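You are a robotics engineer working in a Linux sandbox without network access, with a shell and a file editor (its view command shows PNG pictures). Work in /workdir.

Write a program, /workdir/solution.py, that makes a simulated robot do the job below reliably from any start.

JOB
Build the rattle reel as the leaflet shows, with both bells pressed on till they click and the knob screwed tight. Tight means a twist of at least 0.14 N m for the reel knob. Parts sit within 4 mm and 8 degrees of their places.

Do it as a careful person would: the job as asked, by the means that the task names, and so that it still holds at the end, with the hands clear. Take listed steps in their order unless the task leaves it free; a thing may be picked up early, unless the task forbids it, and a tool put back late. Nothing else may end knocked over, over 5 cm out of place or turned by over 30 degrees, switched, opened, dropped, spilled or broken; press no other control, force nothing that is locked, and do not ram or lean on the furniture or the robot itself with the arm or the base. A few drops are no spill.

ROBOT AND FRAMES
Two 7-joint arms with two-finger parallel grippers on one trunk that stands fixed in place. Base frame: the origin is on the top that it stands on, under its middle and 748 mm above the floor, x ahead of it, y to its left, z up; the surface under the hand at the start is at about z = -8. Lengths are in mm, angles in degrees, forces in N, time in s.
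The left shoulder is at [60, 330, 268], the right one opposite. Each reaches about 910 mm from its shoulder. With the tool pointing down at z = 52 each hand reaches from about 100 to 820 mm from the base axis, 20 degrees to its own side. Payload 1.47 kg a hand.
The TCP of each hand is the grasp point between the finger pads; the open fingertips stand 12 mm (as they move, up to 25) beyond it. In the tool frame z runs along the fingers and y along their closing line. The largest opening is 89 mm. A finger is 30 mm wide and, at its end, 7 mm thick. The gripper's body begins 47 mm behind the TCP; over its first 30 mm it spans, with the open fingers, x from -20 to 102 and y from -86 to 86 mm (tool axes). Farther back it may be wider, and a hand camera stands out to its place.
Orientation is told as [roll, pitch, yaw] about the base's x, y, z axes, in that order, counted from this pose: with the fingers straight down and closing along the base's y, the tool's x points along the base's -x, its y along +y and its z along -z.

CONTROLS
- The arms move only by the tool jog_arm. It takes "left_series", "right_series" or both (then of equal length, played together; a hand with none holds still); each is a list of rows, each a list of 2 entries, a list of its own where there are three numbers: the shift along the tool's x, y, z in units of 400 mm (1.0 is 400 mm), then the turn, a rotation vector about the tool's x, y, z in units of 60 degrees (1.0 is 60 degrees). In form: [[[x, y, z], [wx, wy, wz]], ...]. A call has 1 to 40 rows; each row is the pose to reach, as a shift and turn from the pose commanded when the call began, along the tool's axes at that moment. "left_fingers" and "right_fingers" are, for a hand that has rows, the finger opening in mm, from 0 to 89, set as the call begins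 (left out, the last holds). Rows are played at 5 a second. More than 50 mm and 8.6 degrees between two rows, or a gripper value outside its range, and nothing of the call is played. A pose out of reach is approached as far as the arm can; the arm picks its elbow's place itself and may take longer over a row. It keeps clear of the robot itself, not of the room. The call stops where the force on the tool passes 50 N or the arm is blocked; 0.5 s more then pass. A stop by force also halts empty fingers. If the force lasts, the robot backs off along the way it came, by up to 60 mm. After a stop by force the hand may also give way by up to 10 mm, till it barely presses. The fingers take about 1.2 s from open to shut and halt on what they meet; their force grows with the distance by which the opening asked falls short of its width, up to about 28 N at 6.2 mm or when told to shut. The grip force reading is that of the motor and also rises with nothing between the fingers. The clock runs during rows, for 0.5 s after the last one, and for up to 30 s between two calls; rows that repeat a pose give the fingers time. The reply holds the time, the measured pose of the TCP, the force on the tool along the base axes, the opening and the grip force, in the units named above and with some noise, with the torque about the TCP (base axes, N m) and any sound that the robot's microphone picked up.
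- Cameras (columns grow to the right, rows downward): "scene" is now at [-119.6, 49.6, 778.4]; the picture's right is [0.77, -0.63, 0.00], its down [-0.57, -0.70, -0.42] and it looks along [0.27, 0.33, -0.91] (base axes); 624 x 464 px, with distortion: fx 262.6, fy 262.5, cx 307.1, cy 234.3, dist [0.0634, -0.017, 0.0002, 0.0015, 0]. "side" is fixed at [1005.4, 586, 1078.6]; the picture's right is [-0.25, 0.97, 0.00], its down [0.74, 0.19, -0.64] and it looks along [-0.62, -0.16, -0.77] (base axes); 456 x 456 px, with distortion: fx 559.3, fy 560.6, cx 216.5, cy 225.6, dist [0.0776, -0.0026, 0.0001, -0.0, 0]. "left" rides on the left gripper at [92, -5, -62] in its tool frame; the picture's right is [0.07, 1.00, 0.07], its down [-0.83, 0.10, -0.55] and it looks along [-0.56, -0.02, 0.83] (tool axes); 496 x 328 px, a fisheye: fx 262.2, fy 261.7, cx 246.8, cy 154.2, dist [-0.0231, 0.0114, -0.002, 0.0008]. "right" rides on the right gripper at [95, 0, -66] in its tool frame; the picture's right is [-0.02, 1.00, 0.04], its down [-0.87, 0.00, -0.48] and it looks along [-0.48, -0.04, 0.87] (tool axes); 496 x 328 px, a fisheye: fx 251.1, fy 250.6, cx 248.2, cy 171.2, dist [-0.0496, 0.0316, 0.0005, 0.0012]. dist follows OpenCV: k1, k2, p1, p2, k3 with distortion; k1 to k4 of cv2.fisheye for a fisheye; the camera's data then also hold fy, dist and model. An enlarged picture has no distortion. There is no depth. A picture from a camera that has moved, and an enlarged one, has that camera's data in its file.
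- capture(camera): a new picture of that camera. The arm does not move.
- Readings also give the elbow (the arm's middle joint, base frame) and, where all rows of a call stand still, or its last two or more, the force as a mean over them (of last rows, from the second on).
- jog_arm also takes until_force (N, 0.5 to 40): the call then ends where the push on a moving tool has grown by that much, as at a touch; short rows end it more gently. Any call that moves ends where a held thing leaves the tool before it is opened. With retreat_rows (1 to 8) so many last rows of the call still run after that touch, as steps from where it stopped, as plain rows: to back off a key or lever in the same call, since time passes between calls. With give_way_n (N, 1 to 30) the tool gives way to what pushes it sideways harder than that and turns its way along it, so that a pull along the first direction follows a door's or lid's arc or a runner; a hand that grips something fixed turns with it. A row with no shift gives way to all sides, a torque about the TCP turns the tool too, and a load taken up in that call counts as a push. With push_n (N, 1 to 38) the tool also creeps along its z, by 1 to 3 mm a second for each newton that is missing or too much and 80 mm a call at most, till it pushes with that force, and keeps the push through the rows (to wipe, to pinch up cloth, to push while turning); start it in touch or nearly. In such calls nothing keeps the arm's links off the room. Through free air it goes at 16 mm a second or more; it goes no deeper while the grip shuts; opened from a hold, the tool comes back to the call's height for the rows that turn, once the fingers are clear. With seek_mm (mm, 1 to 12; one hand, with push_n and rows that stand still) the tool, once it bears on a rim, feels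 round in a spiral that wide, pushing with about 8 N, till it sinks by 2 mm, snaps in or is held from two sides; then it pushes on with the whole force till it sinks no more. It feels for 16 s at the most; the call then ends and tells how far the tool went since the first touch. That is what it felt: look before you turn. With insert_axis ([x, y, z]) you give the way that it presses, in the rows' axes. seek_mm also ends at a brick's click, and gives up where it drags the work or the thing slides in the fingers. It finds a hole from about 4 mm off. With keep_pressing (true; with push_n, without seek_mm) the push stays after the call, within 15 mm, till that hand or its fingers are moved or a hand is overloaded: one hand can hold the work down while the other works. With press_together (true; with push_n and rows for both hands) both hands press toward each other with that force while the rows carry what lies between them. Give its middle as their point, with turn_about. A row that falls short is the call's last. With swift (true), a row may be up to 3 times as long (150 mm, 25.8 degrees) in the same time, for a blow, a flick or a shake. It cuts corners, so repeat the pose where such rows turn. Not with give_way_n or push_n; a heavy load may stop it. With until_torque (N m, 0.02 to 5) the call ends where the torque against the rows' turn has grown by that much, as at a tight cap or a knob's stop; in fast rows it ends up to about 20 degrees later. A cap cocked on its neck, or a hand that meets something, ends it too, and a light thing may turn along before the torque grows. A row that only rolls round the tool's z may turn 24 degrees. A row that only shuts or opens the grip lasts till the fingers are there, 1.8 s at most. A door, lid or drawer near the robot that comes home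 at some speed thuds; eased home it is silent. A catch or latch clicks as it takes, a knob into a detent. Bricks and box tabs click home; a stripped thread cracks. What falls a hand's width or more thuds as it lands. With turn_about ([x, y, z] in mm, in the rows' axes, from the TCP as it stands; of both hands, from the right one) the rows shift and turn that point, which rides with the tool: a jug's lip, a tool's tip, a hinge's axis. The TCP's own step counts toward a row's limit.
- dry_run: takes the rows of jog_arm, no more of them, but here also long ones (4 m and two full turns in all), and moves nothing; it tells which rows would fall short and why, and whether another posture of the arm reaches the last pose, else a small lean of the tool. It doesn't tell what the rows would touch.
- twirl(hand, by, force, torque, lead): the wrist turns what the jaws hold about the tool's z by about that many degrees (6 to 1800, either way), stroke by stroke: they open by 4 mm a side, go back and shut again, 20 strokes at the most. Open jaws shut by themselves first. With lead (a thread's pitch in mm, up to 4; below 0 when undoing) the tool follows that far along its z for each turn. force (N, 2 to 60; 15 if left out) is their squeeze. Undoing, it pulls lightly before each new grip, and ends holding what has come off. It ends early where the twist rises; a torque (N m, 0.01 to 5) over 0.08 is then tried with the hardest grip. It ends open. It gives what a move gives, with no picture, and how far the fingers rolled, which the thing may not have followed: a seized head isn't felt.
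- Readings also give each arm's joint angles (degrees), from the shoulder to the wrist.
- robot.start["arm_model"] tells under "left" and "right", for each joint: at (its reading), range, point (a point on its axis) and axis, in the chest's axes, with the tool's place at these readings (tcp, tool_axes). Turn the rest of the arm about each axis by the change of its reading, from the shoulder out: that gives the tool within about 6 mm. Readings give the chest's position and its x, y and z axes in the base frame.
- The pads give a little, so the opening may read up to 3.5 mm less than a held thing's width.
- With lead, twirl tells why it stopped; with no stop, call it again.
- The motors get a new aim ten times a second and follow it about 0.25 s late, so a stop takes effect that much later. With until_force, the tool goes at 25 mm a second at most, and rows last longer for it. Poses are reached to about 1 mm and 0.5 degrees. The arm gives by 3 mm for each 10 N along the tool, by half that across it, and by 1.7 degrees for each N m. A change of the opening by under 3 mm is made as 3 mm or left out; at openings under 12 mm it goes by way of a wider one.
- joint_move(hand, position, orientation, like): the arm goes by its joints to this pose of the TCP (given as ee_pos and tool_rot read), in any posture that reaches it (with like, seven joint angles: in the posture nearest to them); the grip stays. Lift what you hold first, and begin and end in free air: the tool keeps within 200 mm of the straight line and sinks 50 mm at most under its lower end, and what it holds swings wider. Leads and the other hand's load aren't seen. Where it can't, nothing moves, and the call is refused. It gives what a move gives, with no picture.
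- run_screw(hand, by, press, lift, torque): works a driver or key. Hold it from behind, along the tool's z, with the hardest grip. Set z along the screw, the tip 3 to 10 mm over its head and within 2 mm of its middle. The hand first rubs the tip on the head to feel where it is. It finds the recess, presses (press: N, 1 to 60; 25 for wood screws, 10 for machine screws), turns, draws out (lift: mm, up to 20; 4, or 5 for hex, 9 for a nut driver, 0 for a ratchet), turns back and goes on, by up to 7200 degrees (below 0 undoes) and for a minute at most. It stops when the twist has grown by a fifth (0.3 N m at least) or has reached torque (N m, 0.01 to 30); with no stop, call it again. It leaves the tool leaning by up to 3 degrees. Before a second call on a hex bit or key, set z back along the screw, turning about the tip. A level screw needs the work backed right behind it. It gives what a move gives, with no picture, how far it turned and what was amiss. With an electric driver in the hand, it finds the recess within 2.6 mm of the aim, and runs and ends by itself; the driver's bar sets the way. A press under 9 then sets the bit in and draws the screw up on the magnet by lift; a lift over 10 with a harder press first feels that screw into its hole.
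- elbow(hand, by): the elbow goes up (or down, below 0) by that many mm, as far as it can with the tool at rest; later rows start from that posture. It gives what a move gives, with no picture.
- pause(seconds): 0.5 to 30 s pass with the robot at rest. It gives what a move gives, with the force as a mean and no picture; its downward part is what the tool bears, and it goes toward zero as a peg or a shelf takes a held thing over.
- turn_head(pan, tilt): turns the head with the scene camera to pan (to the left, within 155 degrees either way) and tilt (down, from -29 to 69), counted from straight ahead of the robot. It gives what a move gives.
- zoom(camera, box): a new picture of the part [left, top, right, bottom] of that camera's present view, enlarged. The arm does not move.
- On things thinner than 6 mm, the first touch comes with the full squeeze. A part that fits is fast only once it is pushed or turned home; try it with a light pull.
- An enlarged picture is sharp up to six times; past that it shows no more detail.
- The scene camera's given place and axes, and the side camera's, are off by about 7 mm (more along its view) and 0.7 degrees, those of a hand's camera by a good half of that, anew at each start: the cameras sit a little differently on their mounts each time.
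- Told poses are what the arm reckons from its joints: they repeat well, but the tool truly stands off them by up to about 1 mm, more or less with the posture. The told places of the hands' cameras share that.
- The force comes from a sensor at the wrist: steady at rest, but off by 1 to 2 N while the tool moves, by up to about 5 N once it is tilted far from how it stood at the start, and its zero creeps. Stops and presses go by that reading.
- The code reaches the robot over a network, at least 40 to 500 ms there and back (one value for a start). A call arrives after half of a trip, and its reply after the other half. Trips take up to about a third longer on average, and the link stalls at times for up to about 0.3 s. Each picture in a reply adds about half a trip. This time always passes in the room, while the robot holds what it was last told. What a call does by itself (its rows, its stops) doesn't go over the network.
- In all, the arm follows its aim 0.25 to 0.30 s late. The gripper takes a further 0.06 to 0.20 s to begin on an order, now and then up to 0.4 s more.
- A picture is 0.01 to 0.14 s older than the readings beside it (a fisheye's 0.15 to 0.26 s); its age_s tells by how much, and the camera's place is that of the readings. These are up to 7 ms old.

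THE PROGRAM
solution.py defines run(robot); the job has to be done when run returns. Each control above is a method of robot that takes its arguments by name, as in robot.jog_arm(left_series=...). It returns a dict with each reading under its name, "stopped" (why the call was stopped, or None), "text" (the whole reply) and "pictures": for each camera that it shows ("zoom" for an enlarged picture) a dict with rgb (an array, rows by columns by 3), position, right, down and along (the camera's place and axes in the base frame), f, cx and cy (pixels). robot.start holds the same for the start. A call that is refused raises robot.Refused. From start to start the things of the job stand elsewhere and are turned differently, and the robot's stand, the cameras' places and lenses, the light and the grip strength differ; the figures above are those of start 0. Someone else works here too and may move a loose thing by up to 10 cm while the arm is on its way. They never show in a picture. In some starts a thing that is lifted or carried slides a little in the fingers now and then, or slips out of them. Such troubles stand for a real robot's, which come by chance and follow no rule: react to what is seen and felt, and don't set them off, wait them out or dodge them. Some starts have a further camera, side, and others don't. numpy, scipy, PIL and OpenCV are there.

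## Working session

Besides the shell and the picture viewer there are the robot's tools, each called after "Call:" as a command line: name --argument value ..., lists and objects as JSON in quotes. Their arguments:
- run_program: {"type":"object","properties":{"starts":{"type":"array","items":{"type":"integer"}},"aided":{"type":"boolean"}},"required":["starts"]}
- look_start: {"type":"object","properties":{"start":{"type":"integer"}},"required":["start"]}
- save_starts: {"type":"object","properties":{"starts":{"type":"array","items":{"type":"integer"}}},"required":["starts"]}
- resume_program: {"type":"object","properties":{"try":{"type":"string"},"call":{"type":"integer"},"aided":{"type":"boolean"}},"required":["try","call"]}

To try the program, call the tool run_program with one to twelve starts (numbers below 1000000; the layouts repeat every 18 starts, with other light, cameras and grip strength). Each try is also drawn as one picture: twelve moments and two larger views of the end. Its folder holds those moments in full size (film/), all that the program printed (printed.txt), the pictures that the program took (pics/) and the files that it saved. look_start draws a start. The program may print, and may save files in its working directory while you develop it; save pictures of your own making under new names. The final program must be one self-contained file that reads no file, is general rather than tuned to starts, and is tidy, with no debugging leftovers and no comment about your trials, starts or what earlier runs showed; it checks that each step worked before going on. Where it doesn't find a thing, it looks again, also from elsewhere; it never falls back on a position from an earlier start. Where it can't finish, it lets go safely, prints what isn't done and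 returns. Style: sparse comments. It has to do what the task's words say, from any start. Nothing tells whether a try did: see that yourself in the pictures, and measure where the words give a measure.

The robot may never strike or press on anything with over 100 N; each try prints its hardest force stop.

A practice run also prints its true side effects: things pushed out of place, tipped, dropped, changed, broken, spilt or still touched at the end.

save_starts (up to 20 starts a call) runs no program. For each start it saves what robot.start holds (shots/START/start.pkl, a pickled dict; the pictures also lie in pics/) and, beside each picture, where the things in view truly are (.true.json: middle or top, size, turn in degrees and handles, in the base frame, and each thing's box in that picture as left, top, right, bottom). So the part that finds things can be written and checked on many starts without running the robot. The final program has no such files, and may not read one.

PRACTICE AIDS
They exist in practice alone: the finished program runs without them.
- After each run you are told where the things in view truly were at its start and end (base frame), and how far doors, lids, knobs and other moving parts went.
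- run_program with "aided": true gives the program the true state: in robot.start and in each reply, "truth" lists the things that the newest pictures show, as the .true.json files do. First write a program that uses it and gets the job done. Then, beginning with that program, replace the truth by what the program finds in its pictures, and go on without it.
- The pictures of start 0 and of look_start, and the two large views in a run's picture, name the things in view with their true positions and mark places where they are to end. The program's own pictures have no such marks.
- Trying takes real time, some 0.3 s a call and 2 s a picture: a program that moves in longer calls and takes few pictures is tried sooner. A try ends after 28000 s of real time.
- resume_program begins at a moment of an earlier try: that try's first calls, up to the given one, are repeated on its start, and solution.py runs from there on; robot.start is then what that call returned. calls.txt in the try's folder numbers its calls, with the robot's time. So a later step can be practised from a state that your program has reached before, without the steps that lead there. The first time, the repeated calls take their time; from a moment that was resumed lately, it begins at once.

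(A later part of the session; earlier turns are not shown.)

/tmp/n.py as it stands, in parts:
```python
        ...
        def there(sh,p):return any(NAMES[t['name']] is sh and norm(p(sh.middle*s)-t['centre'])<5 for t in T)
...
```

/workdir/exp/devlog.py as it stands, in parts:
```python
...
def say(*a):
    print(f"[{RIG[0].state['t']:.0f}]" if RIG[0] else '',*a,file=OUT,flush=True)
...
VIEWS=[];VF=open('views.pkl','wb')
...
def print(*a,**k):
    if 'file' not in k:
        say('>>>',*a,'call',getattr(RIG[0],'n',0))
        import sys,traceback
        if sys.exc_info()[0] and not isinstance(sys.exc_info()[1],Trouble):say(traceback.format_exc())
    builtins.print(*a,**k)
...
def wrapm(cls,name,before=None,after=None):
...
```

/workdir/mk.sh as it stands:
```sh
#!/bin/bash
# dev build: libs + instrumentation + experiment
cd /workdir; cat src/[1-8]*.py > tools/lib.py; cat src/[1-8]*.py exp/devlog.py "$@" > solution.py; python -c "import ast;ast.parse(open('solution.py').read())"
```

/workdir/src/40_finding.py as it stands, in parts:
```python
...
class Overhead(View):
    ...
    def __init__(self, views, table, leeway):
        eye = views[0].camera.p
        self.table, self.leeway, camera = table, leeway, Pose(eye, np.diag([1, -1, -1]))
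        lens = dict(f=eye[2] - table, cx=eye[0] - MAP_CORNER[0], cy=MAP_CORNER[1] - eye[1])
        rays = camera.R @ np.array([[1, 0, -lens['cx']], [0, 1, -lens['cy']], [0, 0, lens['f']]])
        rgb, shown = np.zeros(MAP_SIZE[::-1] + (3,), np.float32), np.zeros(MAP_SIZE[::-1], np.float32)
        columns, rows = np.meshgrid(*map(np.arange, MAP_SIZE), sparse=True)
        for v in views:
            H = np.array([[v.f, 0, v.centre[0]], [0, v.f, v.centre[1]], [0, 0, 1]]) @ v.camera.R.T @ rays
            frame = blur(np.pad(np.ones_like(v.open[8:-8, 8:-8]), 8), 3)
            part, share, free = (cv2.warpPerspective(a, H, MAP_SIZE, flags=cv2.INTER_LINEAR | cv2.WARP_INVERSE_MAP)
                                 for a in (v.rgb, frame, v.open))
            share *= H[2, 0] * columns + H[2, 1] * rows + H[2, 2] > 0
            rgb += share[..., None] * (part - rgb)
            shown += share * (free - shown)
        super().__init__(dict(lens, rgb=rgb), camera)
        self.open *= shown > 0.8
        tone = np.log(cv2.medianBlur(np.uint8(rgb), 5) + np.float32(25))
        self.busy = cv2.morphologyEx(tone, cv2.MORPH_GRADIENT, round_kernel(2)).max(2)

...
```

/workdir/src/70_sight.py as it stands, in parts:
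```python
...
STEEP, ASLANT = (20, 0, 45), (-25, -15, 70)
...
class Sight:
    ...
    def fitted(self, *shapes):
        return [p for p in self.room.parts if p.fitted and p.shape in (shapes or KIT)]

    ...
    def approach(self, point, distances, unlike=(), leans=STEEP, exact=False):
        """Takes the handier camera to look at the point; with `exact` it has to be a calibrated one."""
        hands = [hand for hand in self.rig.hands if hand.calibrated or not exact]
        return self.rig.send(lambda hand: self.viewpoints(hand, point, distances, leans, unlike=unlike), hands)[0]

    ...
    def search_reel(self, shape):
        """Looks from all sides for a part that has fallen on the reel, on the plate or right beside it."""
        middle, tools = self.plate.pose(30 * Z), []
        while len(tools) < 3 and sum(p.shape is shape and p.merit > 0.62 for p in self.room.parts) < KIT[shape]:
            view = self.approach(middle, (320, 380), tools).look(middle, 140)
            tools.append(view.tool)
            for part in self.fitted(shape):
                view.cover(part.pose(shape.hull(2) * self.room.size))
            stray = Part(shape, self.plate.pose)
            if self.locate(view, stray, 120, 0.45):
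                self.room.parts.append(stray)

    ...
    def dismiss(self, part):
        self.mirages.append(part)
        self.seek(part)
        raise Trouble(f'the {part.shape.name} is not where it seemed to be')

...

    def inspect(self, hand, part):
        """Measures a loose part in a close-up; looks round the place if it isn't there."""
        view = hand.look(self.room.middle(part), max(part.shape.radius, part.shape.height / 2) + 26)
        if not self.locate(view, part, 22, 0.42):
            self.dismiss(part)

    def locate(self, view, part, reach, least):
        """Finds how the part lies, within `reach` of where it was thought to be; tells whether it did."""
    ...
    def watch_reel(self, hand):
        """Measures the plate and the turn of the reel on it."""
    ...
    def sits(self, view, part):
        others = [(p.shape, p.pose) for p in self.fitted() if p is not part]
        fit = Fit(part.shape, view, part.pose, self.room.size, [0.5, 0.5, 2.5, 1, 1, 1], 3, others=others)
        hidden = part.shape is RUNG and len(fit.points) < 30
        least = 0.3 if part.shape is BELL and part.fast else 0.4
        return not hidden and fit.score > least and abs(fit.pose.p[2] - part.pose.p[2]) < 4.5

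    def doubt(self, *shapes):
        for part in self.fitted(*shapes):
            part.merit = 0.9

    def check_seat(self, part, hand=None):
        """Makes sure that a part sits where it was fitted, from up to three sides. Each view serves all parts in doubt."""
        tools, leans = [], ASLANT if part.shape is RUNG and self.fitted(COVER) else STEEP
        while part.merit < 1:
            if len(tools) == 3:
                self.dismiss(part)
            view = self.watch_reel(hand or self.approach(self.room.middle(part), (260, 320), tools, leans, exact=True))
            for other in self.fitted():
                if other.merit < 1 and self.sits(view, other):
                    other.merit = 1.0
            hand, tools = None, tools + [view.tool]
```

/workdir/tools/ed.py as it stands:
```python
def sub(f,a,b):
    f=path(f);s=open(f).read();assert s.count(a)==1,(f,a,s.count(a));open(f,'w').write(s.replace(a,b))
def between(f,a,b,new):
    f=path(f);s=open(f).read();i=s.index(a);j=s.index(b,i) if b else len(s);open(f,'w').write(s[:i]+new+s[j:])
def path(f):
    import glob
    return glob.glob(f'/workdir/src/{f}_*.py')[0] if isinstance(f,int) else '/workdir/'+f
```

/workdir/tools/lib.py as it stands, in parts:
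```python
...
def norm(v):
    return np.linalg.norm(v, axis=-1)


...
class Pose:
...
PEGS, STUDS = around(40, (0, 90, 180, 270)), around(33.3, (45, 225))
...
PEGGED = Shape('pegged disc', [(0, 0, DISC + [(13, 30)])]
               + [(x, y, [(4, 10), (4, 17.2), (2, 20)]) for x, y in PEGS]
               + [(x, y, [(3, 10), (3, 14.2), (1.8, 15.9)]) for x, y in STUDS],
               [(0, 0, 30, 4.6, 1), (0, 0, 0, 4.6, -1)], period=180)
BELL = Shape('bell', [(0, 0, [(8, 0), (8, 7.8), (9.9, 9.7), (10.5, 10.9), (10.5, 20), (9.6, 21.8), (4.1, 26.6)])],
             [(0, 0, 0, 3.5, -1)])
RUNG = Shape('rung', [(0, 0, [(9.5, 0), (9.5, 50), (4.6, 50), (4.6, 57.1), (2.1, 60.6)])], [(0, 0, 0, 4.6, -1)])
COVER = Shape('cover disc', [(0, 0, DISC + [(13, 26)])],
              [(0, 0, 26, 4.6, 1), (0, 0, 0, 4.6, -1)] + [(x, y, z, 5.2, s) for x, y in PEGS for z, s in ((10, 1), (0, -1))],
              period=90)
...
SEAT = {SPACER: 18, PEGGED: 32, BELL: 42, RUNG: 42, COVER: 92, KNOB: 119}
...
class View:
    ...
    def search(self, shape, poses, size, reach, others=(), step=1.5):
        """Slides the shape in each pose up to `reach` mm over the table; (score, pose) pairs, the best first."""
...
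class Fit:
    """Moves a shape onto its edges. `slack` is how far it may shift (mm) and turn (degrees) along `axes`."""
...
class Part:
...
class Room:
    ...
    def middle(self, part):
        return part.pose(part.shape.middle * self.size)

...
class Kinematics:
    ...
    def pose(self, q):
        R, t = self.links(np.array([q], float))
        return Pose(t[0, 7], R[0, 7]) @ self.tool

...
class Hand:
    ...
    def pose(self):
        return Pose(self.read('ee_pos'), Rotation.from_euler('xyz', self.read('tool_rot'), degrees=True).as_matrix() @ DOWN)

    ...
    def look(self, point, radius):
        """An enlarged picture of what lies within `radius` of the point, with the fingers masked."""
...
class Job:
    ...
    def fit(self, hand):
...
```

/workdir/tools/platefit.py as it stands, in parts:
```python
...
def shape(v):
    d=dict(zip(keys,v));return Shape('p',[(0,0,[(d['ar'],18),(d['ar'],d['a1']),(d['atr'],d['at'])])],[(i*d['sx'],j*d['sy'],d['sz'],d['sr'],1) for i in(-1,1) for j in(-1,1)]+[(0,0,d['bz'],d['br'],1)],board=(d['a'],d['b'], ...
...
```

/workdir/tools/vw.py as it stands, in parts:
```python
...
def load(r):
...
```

View /tmp/a.png

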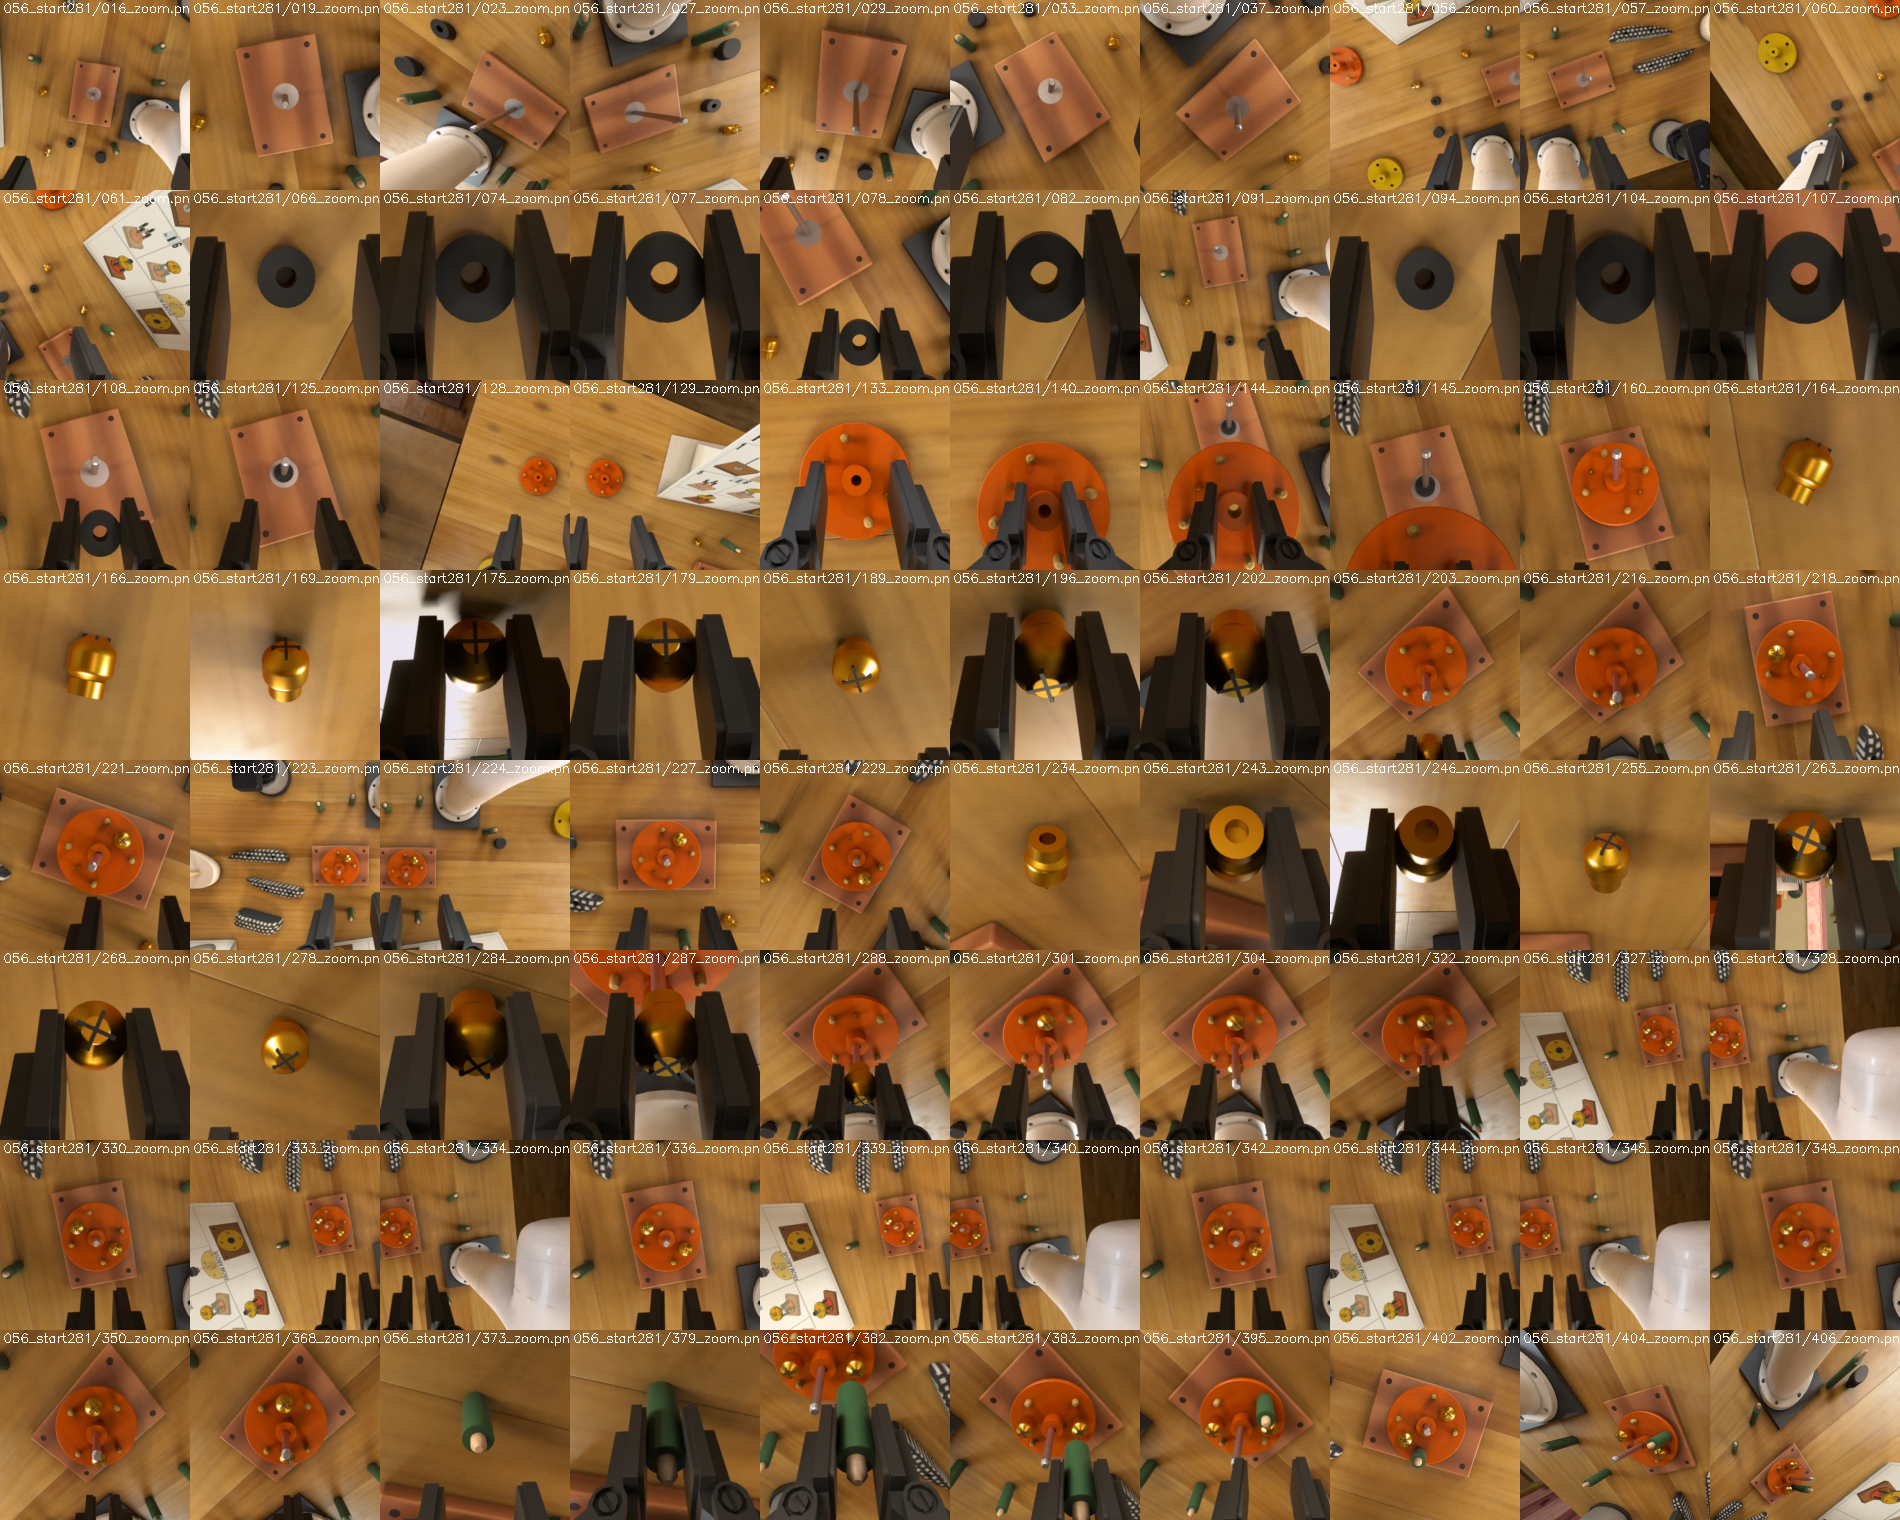

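```bash
cd /workdir && python - <<'E'
import sys;sys.path.insert(0,'tools')
from ed import *
sub(40,"        self.table, self.leeway, camera = table, leeway, Pose(","        self.leeway, camera = leeway, Pose(")
sub(70,'''    def inspect(self, hand, part):
        """Measures a loose part in a close-up; looks round the place if it isn't there."""
        view = hand.look(self.room.middle(part), max(part.shape.radius, part.shape.height / 2) + 26)
        if not self.locate(view, part, 22, 0.42):
''','''    def close_up(self, hand, part):
        return hand.look(self.room.middle(part), max(part.shape.radius, part.shape.height / 2) + 26)

    def inspect(self, hand, part):
        """Measures a loose part; looks round the place if it isn't there."""
        if not self.locate(self.close_up(hand, part), part, 22, 0.42):
''')
sub(70,'''            view = self.approach(middle, (320, 380), tools).look(middle, 140)
''','''            hand = self.approach(middle, (320, 380), tools)
            view = hand.look(middle, 140)
''')
sub(70,'''            if self.locate(view, stray, 120, 0.45):
''','''            if self.locate(view, stray, 120, 0.38) and self.locate(self.close_up(hand, stray), stray, 15, 0.45):
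''')
between(70,"    def check_seat(",None,'''    def check_seat(self, part, hand=None):
        """Makes sure that a part sits where it was fitted, from up to four sides. Each view serves all parts in doubt."""
        tools, leans = [], ASLANT if part.shape is RUNG and self.fitted(COVER) else STEEP
        while part.merit < 1:
            if len(tools) == 4:
                self.dismiss(part)
            hand = hand or self.approach(self.room.middle(part), (260, 320), tools, leans, exact=True)
            view = self.watch_reel(hand)
            for other in self.fitted():
                if other.merit < 1 and (self.sits(view, other) or other is part and self.sits(self.close_up(hand, part), part)):
                    other.merit = 1.0
            hand, tools = None, tools + [view.tool]


''')
E
cat exp/run2.py; cat > exp/studs.py <<'E'
def _studs(s,r,h):
    if not s.fitted(PEGGED) or s.fitted(COVER) or h.load and h.load.shape is not BELL:return
    T=[t for t in VIEWS[-1].truth or[] if t['name']=='sleigh bell'];D=s.fitted(PEGGED)[0].pose
    for x,y in STUDS:
        p=Part(BELL,D@Pose(np.array([x,y,SEAT[BELL]-SEAT[PEGGED]])*s.room.size))
        o=[(q.shape,q.pose) for q in s.fitted() if norm(q.pose.p-p.pose.p)>5]
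        c=s.close_up(h,p)
        F=[Fit(BELL,v,p.pose,s.room.size,[0.5,0.5,2.5,1,1,1],3,others=o) for v in(r,c)]
        say('STUD v',c.id,int(len(o)<len(s.fitted())),'wide %.2f close %.2f n %d dz %.1f'%(F[0].score,F[1].score,len(F[1].points),F[1].pose.p[2]-p.pose.p[2]))
wrapm(Sight,'watch_reel',after=_studs)
E
./mk.sh exp/studs.py exp/run2.py
```

```text
def run(robot):
    import traceback
    job=Job(robot)
    try:job.build();job.finish()
    except Exception:say(traceback.format_exc());print('CRASH')
    say('END cpu',time.process_time(),'calls',job.rig.n);dump()
```

Call:
run_program --starts '[278,281,274,283]' --aided true

```text
start 278: the program ran to its end; ended at 1170 s after 653 calls; force stops 0; side effects: none; picture: runs/058_start278/film.png
truly, at the start (base frame, mm): reel wall plate middle [259.0, -40.0, 57.0], turned -147.0 degrees; axle spacer middle [263.0, -143.0, 4.0], turned -15.0 degrees; pegged disc middle [115.0, 135.0, 11.0], turned 122.0 degrees; reel rung middle [206.0, -194.0, 26.0], turned 83.0 degrees; reel rung middle [395.0, -166.0, 26.0], turned 49.0 degrees; reel rung middle [392.0, -58.0, 26.0], turned 27.0 degrees; reel rung middle [362.0, -214.0, 26.0], turned 100.0 degrees; cover disc middle [327.0, 204.0, 9.0], turned -44.0 degrees; sleigh bell middle [327.0, 332.0, 7.0], turned 44.0 degrees; sleigh bell middle [419.0, -1.0, 7.0], turned -41.0 degrees; reel knob middle [487.0, -155.0, 7.0], turned 160.0 degrees; reel leaflet middle [591.0, 92.0, 125.0], turned -96.0 degrees; decoy wing middle [308.0, -378.0, 10.0], turned -101.0 degrees; decoy back middle [436.0, -438.0, 21.0], turned -134.0 degrees; decoy wing middle [208.0, -360.0, 10.0], turned -95.0 degrees
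truly, at the end (base frame, mm): reel wall plate middle [262.0, -39.0, 57.0], turned -143.0 degrees; axle spacer middle [263.0, -39.0, 21.0], turned 7.0 degrees; pegged disc middle [262.0, -38.0, 42.0], turned -141.0 degrees; reel rung middle [233.0, -62.0, 65.0], turned 150.0 degrees; reel rung middle [286.0, -68.0, 65.0], turned 102.0 degrees; reel rung middle [239.0, -8.0, 65.0], turned -55.0 degrees; reel rung middle [292.0, -14.0, 65.0], turned -159.0 degrees; cover disc middle [262.0, -38.0, 96.0], turned -141.0 degrees; sleigh bell middle [259.0, -70.0, 50.0], turned 110.0 degrees; sleigh bell middle [266.0, -7.0, 50.0], turned 17.0 degrees; reel knob middle [262.0, -39.0, 120.0], turned -38.0 degrees
Setback: the pegged disc lies otherwise than it seemed
Setback: the pegged disc is not in the fingers
Setback: the pegged disc is not in the fingers
Setback: the knob lies otherwise than it seemed
Setback: the knob lies otherwise than it seemed
The reel is built: both bells clicked and the knob is tight.

start 281: the program ran to its end; ended at 1405 s after 703 calls; force stops 0; side effects: none; picture: runs/058_start281/film.png
truly, at the start (base frame, mm): reel wall plate middle [231.0, 280.0, 52.0], turned -90.0 degrees; axle spacer middle [273.0, 425.0, -2.0], turned 84.0 degrees; pegged disc middle [456.0, 629.0, 6.0], turned 11.0 degrees; reel rung middle [151.0, 414.0, 21.0], turned 167.0 degrees; reel rung middle [393.0, 216.0, 21.0], turned -171.0 degrees; reel rung middle [87.0, 137.0, 21.0], turned 75.0 degrees; reel rung middle [71.0, 223.0, 21.0], turned -50.0 degrees; cover disc middle [118.0, 658.0, 4.0], turned -171.0 degrees; sleigh bell middle [366.0, 295.0, 2.0], turned -127.0 degrees; sleigh bell middle [334.0, 456.0, 2.0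], turned -92.0 degrees; reel knob middle [184.0, 451.0, 2.0], turned 87.0 degrees; decoy back middle [413.0, -58.0, 16.0], turned -107.0 degrees; decoy wing middle [318.0, -7.0, 4.0], turned -103.0 degrees; decoy wing middle [217.0, -46.0, 4.0], turned -95.0 degrees; reel leaflet middle [573.0, 281.0, 117.0], turned -82.0 degrees
truly, at the end (base frame, mm): reel wall plate middle [231.0, 284.0, 52.0], turned -89.0 degrees; axle spacer middle [232.0, 284.0, 16.0], turned 24.0 degrees; pegged disc middle [232.0, 284.0, 37.0], turned -90.0 degrees; reel rung middle [194.0, 284.0, 61.0], turned 123.0 degrees; reel rung middle [232.0, 246.0, 61.0], turned -110.0 degrees; reel rung middle [270.0, 284.0, 61.0], turned 0.0 degrees; reel rung middle [232.0, 323.0, 61.0], turned 40.0 degrees; cover disc middle [231.0, 284.0, 93.0], turned -89.0 degrees; sleigh bell middle [209.0, 307.0, 45.0], turned -67.0 degrees; sleigh bell middle [255.0, 261.0, 45.0], turned 4.0 degrees; reel knob middle [231.0, 284.0, 116.0], turned -59.0 degrees
The reel is built: both bells clicked and the knob is tight.

start 274: the program ran to its end; ended at 1072 s after 618 calls; force stops 0; side effects: none; picture: runs/058_start274/film.png
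truly, at the start (base frame, mm): reel wall plate middle [246.0, -28.0, 61.0], turned -89.0 degrees; axle spacer middle [4.0, 83.0, 6.0], turned -22.0 degrees; pegged disc middle [152.0, 196.0, 14.0], turned -89.0 degrees; reel rung middle [337.0, -77.0, 29.0], turned 70.0 degrees; reel rung middle [331.0, -122.0, 29.0], turned -54.0 degrees; reel rung middle [346.0, -204.0, 29.0], turned 151.0 degrees; reel rung middle [231.0, -218.0, 29.0], turned 143.0 degrees; cover disc middle [333.0, 330.0, 12.0], turned 67.0 degrees; sleigh bell middle [194.0, -308.0, 9.0], turned -89.0 degrees; sleigh bell middle [141.0, -197.0, 9.0], turned 109.0 degrees; reel knob middle [71.0, -72.0, 9.0], turned 163.0 degrees; reel leaflet middle [528.0, -23.0, 137.0], turned -86.0 degrees; decoy wing middle [277.0, -443.0, 11.0], turned -80.0 degrees; decoy back middle [371.0, -522.0, 21.0], turned -84.0 degrees; decoy wing middle [178.0, -426.0, 11.0], turned -90.0 degrees; decoy leaflet middle [570.0, -701.0, 137.0], turned -86.0 degrees
truly, at the end (base frame, mm): reel wall plate middle [246.0, -25.0, 61.0], turned -87.0 degrees; axle spacer middle [246.0, -25.0, 23.0], turned -82.0 degrees; pegged disc middle [245.0, -26.0, 45.0], turned -87.0 degrees; reel rung middle [206.0, -27.0, 70.0], turned 148.0 degrees; reel rung middle [247.0, -65.0, 70.0], turned -51.0 degrees; reel rung middle [285.0, -23.0, 70.0], turned -160.0 degrees; reel rung middle [243.0, 14.0, 70.0], turned -94.0 degrees; cover disc middle [246.0, -25.0, 103.0], turned -87.0 degrees; sleigh bell middle [221.0, -4.0, 54.0], turned 66.0 degrees; sleigh bell middle [270.0, -48.0, 54.0], turned 43.0 degrees; reel knob middle [246.0, -25.0, 127.0], turned -34.0 degrees
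Setback: the spacer is not in the fingers
Setback: the pegged disc lies otherwise than it seemed
The reel is built: both bells clicked and the knob is tight.

start 283: the program ran to its end; ended at 993 s after 568 calls; force stops 0; side effects: none; picture: runs/058_start283/film.png
truly, at the start (base frame, mm): reel wall plate middle [292.0, -4.0, 60.0], turned -90.0 degrees; axle spacer middle [149.0, -7.0, 6.0], turned 44.0 degrees; pegged disc middle [87.0, 188.0, 14.0], turned -174.0 degrees; reel rung middle [304.0, -270.0, 29.0], turned -86.0 degrees; reel rung middle [70.0, -101.0, 29.0], turned 163.0 degrees; reel rung middle [260.0, -165.0, 29.0], turned -53.0 degrees; reel rung middle [134.0, -212.0, 29.0], turned 109.0 degrees; cover disc middle [395.0, 220.0, 12.0], turned 44.0 degrees; sleigh bell middle [200.0, -110.0, 10.0], turned -60.0 degrees; sleigh bell middle [328.0, -111.0, 10.0], turned -171.0 degrees; reel knob middle [388.0, -67.0, 9.0], turned 16.0 degrees; decoy back middle [475.0, -513.0, 24.0], turned -64.0 degrees; reel leaflet middle [561.0, -93.0, 138.0], turned -77.0 degrees; decoy wing middle [365.0, -454.0, 12.0], turned -81.0 degrees; decoy wing middle [253.0, -436.0, 12.0], turned -63.0 degrees; decoy tail middle [488.0, -676.0, 11.0], turned -62.0 degrees
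truly, at the end (base frame, mm): reel wall plate middle [295.0, -4.0, 60.0], turned -88.0 degrees; axle spacer middle [296.0, -4.0, 24.0], turned 26.0 degrees; pegged disc middle [296.0, -4.0, 44.0], turned -87.0 degrees; reel rung middle [294.0, 34.0, 68.0], turned -158.0 degrees; reel rung middle [258.0, -6.0, 68.0], turned 135.0 degrees; reel rung middle [334.0, -2.0, 68.0], turned -52.0 degrees; reel rung middle [298.0, -43.0, 68.0], turned 95.0 degrees; cover disc middle [295.0, -5.0, 100.0], turned -87.0 degrees; sleigh bell middle [319.0, -25.0, 52.0], turned -60.0 degrees; sleigh bell middle [272.0, 17.0, 52.0], turned -51.0 degrees; reel knob middle [295.0, -4.0, 123.0], turned 22.0 degrees
Setback: the spacer is not in the fingers
The reel is built: both bells clicked and the knob is tight.
```

```bash
cd /workdir; for s in 278 281 274 283; do echo == $s; for k in 0 1; do grep "STUD v [0-9]* $k" runs/058_start$s/out.txt | awk '{printf "%s/%s(%s) ",$7,$9,$11}'; echo; done; done; grep -B4 -A1 "Setback" runs/058_start{278,274,283}/out.txt | grep -v STUD | cut -c15-230
```

```text
== 278
0.14/0.11(63) 0.04/0.04(53) 0.08/0.06(70) 0.02/0.03(60) 0.02/0.03(58) 0.02/0.02(62) 0.19/0.16(17) 0.11/0.12(52) 
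0.61/0.64(73) 0.62/0.64(72) 0.64/0.66(71) 0.65/0.76(53) 0.64/0.74(52) 0.57/0.67(55) 0.66/0.76(52) 0.54/0.63(53) 0.68/0.75(50) 0.44/0.67(55) 0.59/0.71(59) 0.50/0.64(57) 0.55/0.64(44) 0.62/0.68(77) 0.58/0.67(48) 0.62/0.66(44) 0.60/0.72(66) 0.48/0.65(51) 
== 281
0.02/0.02(66) 0.03/0.02(65) 0.03/0.02(72) 0.01/0.03(61) 0.01/0.01(60) 0.02/0.01(61) 0.04/0.03(17) 0.16/0.13(54) 
0.48/0.60(70) 0.48/0.59(69) 0.48/0.57(72) 0.49/0.59(53) 0.56/0.62(51) 0.32/0.59(55) 0.54/0.60(52) 0.34/0.59(57) 0.46/0.54(52) 0.30/0.61(54) 0.62/0.66(63) 0.62/0.71(67) 0.49/0.55(44) 0.63/0.71(81) 0.58/0.66(52) 0.45/0.56(53) 0.54/0.66(51) 0.55/0.65(53) 
== 274
0.14/0.11(55) 0.01/0.02(54) 0.01/0.01(50) 0.24/0.12(48) 0.01/0.01(51) 0.01/0.01(50) 0.02/0.01(52) 0.11/0.05(73) 
0.52/0.58(49) 0.51/0.57(47) 0.45/0.68(56) 0.12/0.33(60) 0.57/0.67(70) 0.47/0.58(60) 0.56/0.68(74) 0.48/0.57(60) 0.53/0.63(71) 0.08/0.28(19) 0.67/0.79(79) 0.65/0.67(40) 0.73/0.80(67) 0.58/0.67(57) 0.61/0.70(58) 0.69/0.67(71) 0.59/0.62(45) 0.52/0.63(50) 
== 283
0.02/0.02(60) 0.04/0.02(67) 0.02/0.01(51) 0.15/0.09(54) 0.02/0.01(54) 0.01/0.01(50) 0.02/0.01(53) 0.08/0.05(72) 
0.59/0.65(53) 0.60/0.66(53) 0.62/0.68(55) 0.24/0.35(62) 0.71/0.74(73) 0.49/0.57(61) 0.72/0.73(73) 0.51/0.56(62) 0.65/0.70(72) 0.15/0.27(17) 0.71/0.80(81) 0.59/0.63(44) 0.55/0.66(43) 0.46/0.59(49) 0.64/0.71(51) 0.54/0.64(84) 0.70/0.73(69) 0.62/0.68(59) 
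278/out.txt-[152]    sits v 20 spacer  [257. -41.  14.] True 0.63 n 79 dz -2.6
278/out.txt-[152] seated v 20 spacer 0.63 dz -2.6  ERR[-1.5 -1.3 -0.5] y0 t0
278/out.txt-[154] PICK pegged disc fit right cost 3.6 lean 38 [  29.   33.   46.  107.    9.   70. -127.] call 74
278/out.txt-[158] inspect v 21 pegged disc [114.9 135.   -2.8] yaw 122.1 tilt 0.0 moved [-3.   3.8] pe0.65  ERR[-0.1 -0.   0.4] y0 t0
278/out.txt:[158] >>> Setback: the pegged disc lies otherwise than it seemed call 78
278/out.txt-[158] PICK pegged disc fit right cost 3.2 lean 38 [  40.   45.   46.   88.   -8.   90. -139.] call 78
278/out.txt-[164] inspect v 22 pegged disc [115.  135.6  -2.8] yaw -58.0 tilt 0.0 moved [0.2 0.6] pe0.67  ERR[0.  0.6 0.4] y0 t0
278/out.txt-[178] load v 23 pegg shift [ 1.6  0.1 -1.3] turn [-0.   0.6  0.1] 0.64 23.6 prior  ERR[-0.7  1.2 -1.1] y0 t0 now  ERR[-0.7  1.2 -1.1] y0 t0
278/out.txt-[181]   #90 jog_arm {} stopped in row 5 (right hand): the held thing left the tool [119.2, 140.4, 114.8] F [0.6, -0.4, 0.3] T [0.06, 0.06, -0.05]
278/out.txt:[181] >>> Setback: the pegged disc is not in the fingers call 90
278/out.txt-[182] seek pegged disc [115.3 136.2  -2.8] yaw 0.0 tilt 0.0
278/out.txt-[184] scan v 24 pegg[116. 134.]t0 0.66; knob[ 489. -155.]t0 0.70; rung[ 366. -215.]t0 0.62; rung[395. -58.]t0 0.61; rung[ 398. -167.]t0 0.63; rung[ 209. -196.]t0 0.69; bell[417.   1.]t75 0.70; bell[324. 2
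278/out.txt-[184] sought [(array([116., 134.,  11.]), 0, 0.66)] TRUE [([115.0, 135.0, 11.0], 0)]
278/out.txt-[184] PICK pegged disc fit right cost 3.3 lean 38 [  38.   44.   46.   91.   -6.   87. -137.] call 94
278/out.txt-[197] inspect v 27 pegged disc [115.1 136.1  -2.8] yaw 117.3 tilt 0.0 moved [-0.4  2.5] pe0.66  ERR[0.1 1.1 0.4] y0 t0
278/out.txt:[211] >>> Setback: the pegged disc is not in the fingers call 104
278/out.txt-[214] seek pegged disc [115.5 135.7  -2.8] yaw 0.0 tilt 0.0

278/out.txt-[878]    sits v 136 rung UNDER [228. -63.  38.] True 0.77 n 62 dz 0.2
278/out.txt-[878] seated v 136 rung 0.77 dz 0.2  ERR[-0.6  1.2  1.8] y0 t0
278/out.txt-[878] PICK knob fit left cost 5.0 lean 0 [ 49.  41.  -0.  79.   0.  60. -71.] call 495
278/out.txt-[884] inspect v 137 knob [ 486.7 -155.9   -2.8] yaw -0.0 tilt 0.0 moved [ 2.6 -0.4] kn0.61  ERR[-0.3 -0.9 -0.5] y0 t0
278/out.txt:[884] >>> Setback: the knob lies otherwise than it seemed call 498
278/out.txt-[884] PICK knob fit right cost 6.4 lean 0 [ 22.   9.   0. 129.  -0.  43. 127.] call 498
278/out.txt-[899] inspect v 138 knob [ 486.5 -153.6   -2.8] yaw -0.0 tilt 0.0 moved [-0.2  2.3] kn0.58  ERR[-0.5  1.4 -0.5] y0 t0
278/out.txt:[899] >>> Setback: the knob lies otherwise than it seemed call 505
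278/out.txt-[899] PICK knob lay right cost 6.7 lean -25 [ 15.  10.  -3. 130.  37.  46.  65.] call 505

274/out.txt-[88] scan v 13 pegg[152. 195.]t0 0.63; cove[333. 329.]t0 0.67; spac[ 4. 83.]t0 0.84; knob[ 71. -72.]t0 0.70; rung[ 331. -123.]t0 0.72; rung[ 345. -204.]t0 0.73; rung[336. -77.]t0 0.79; bell[ 142. -193.]t9
274/out.txt-[97] inspect v 16 spacer [ 5.  83.7 -0.4] yaw 0.0 tilt 0.0 moved [0.8 1. ] sp0.84  ERR[1.  0.7 0.5] y0 t0
274/out.txt-[97] PICK spacer lay right cost 10.4 lean -25 [ 56.  28.  47. 110. -19.  77.  13.] call 45
274/out.txt-[107] inspect v 17 spacer [ 5.5 83.8 -0.4] yaw 0.0 tilt 0.0 moved [0.5 0.1] sp0.82  ERR[1.5 0.8 0.5] y0 t0
274/out.txt:[117] >>> Setback: the spacer is not in the fingers call 54
274/out.txt-[120] seek spacer [ 5.3 83.8 -0.4] yaw 0.0 tilt 0.0

274/out.txt-[178]    sits v 25 spacer  [247. -28.  18.] True 0.72 n 78 dz -1.4
274/out.txt-[178] seated v 25 spacer 0.72 dz -1.4  ERR[-0.4  0.6  0.5] y0 t0
274/out.txt-[179] PICK pegged disc fit right cost 3.5 lean 38 [  68.   38.   -1.   84.   29.   85. -139.] call 90
274/out.txt-[183] inspect v 26 pegged disc [152.9 195.4  -0.4] yaw 91.2 tilt 0.0 moved [0.7 0.7] pe0.68  ERR[ 0.9 -0.6  0.4] y0 t0
274/out.txt:[183] >>> Setback: the pegged disc lies otherwise than it seemed call 93
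274/out.txt-[183] PICK pegged disc fit right cost 3.1 lean 38 [  67.   25.   -2.  107.   43.   64. -126.] call 93

283/out.txt-[98] calib right [ 1.47 -0.39 -8.93] [-0.02  0.37 -0.34] size 0.9505 table 0.59 [291.7  -4.3   0.6] yaw 90.0 tilt 0.0 scene err [-17.23  -1.12   5.59]  ERR[-0.4 -0.3  0.6] y-0 t0
283/out.txt-[100] scan v 13 cove[395. 220.]t0 0.73; rung[ 304. -271.]t0 0.74; spac[150.  -6.]t0 0.75; rung[ 134. -211.]t0 0.72; rung[ 260. -166.]t0 0.78; knob[388. -67.]t0 0.77; bell[ 201. -109.]t75 0.81; bell[ 329. 
283/out.txt-[100] PICK spacer fit right cost 4.5 lean 38 [  65.  -15.   -9.  160.   57.   43. -125.] call 47
283/out.txt-[116] inspect v 16 spacer [149.2  -6.5   0.6] yaw 0.0 tilt 0.0 moved [-0.4 -0. ] sp0.86  ERR[0.2 0.5 1.2] y0 t0
283/out.txt:[128] >>> Setback: the spacer is not in the fingers call 57
283/out.txt-[130] seek spacer [149.4  -6.3   0.6] yaw 0.0 tilt 0.0
```

```bash
cd /workdir && python - <<'E'
import sys;sys.path.insert(0,'tools')
from ed import *
sub(70,"""        least = 0.3 if part.shape is BELL and part.fast else 0.4
        return not hidden and fit.score > least and""","""        return not hidden and fit.score > 0.4 and""")
sub(70,"(self.sits(view, other) or other is part and self.sits(self.close_up(hand, part), part)):","(self.sits(view, other) or self.sits(self.close_up(hand, other), other)):")
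E
cat > tools/margins.py <<'E'
import sys,re,glob,collections
D=collections.defaultdict(list)
for pat in sys.argv[1:]:
  for f in sorted(glob.glob(f'/workdir/runs/{pat}/out.txt')):
    r=f.split('/')[-2].replace('_start',':')
    for l in open(f):
        if m:=re.search(r'inspect v (\d+) .* (\w\w)(\d\.\d\d)',l):D['inspect '+m[2]].append((m[3],r,m[1]))
        if m:=re.search(r'reel v (\d+) .* wa(\d\.\d\d)',l):D['plate'].append((m[2],r,m[1]))
        if m:=re.search(r'reel v (\d+) .* re(\d\.\d\d)',l):D['reel'].append((m[2],r,m[1]))
        if m:=re.search(r'seated v (\d+) (\w+).* (\d\.\d\d) dz (\S+)',l):
            D['dz '+m[2]].append(('%.1f'%(9-abs(float(m[4]))),r,m[1]))
for k,v in sorted(D.items()):print(k,len(v),' '.join('%s(%s/%s)'%x for x in sorted(v)[:5]))
E
python tools/margins.py '02*' '03*' '054*' '058*'; ./mk.sh exp/run2.py
```

```text
dz bell 220 6.9(032:126/67) 7.0(021:62/48) 7.0(033:155/45) 7.0(035:179/43) 7.2(033:155/48)
dz cover 74 5.5(020:46/116) 5.7(028:124/84) 5.9(021:89/103) 5.9(021:89/105) 5.9(035:178/75)
dz knob 97 6.1(028:129/99) 6.3(054:189/82) 6.4(024:217/90) 6.4(035:163/95) 6.4(054:181/90)
dz pegged 59 4.8(020:48/53) 5.7(033:159/26) 5.8(033:153/34) 5.9(022:111/40) 5.9(028:126/34)
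dz rung 228 7.3(054:191/94) 7.4(033:155/87) 7.5(035:167/63) 7.6(054:180/74) 7.7(020:46/100)
dz spacer 61 6.4(058:278/20) 6.5(035:176/26) 6.7(020:48/42) 6.7(033:155/20) 6.9(021:65/20)
inspect be 454 0.47(033:155/40) 0.50(054:181/31) 0.51(028:123/50) 0.56(054:181/23) 0.56(058:283/37)
inspect co 75 0.64(022:113/133) 0.64(024:217/81) 0.64(028:125/99) 0.64(033:155/102) 0.64(033:155/97)
inspect kn 75 0.54(033:144/87) 0.56(020:71/115) 0.56(035:179/105) 0.56(054:184/97) 0.56(058:274/121)
inspect pe 103 0.60(054:180/28) 0.63(022:112/42) 0.63(028:117/29) 0.64(024:217/21) 0.64(028:125/27)
inspect ru 262 0.73(033:155/80) 0.75(033:157/58) 0.76(035:165/77) 0.76(054:180/70) 0.77(054:184/68)
inspect sp 107 0.74(020:48/27) 0.76(022:110/28) 0.77(020:48/35) 0.78(020:48/25) 0.78(020:48/26)
plate 1477 0.50(054:180/99) 0.53(054:180/98) 0.54(035:166/132) 0.54(054:196/90) 0.55(054:180/95)
reel 1294 0.27(054:196/90) 0.35(024:217/91) 0.35(024:217/92) 0.39(028:117/100) 0.39(028:117/99)
```

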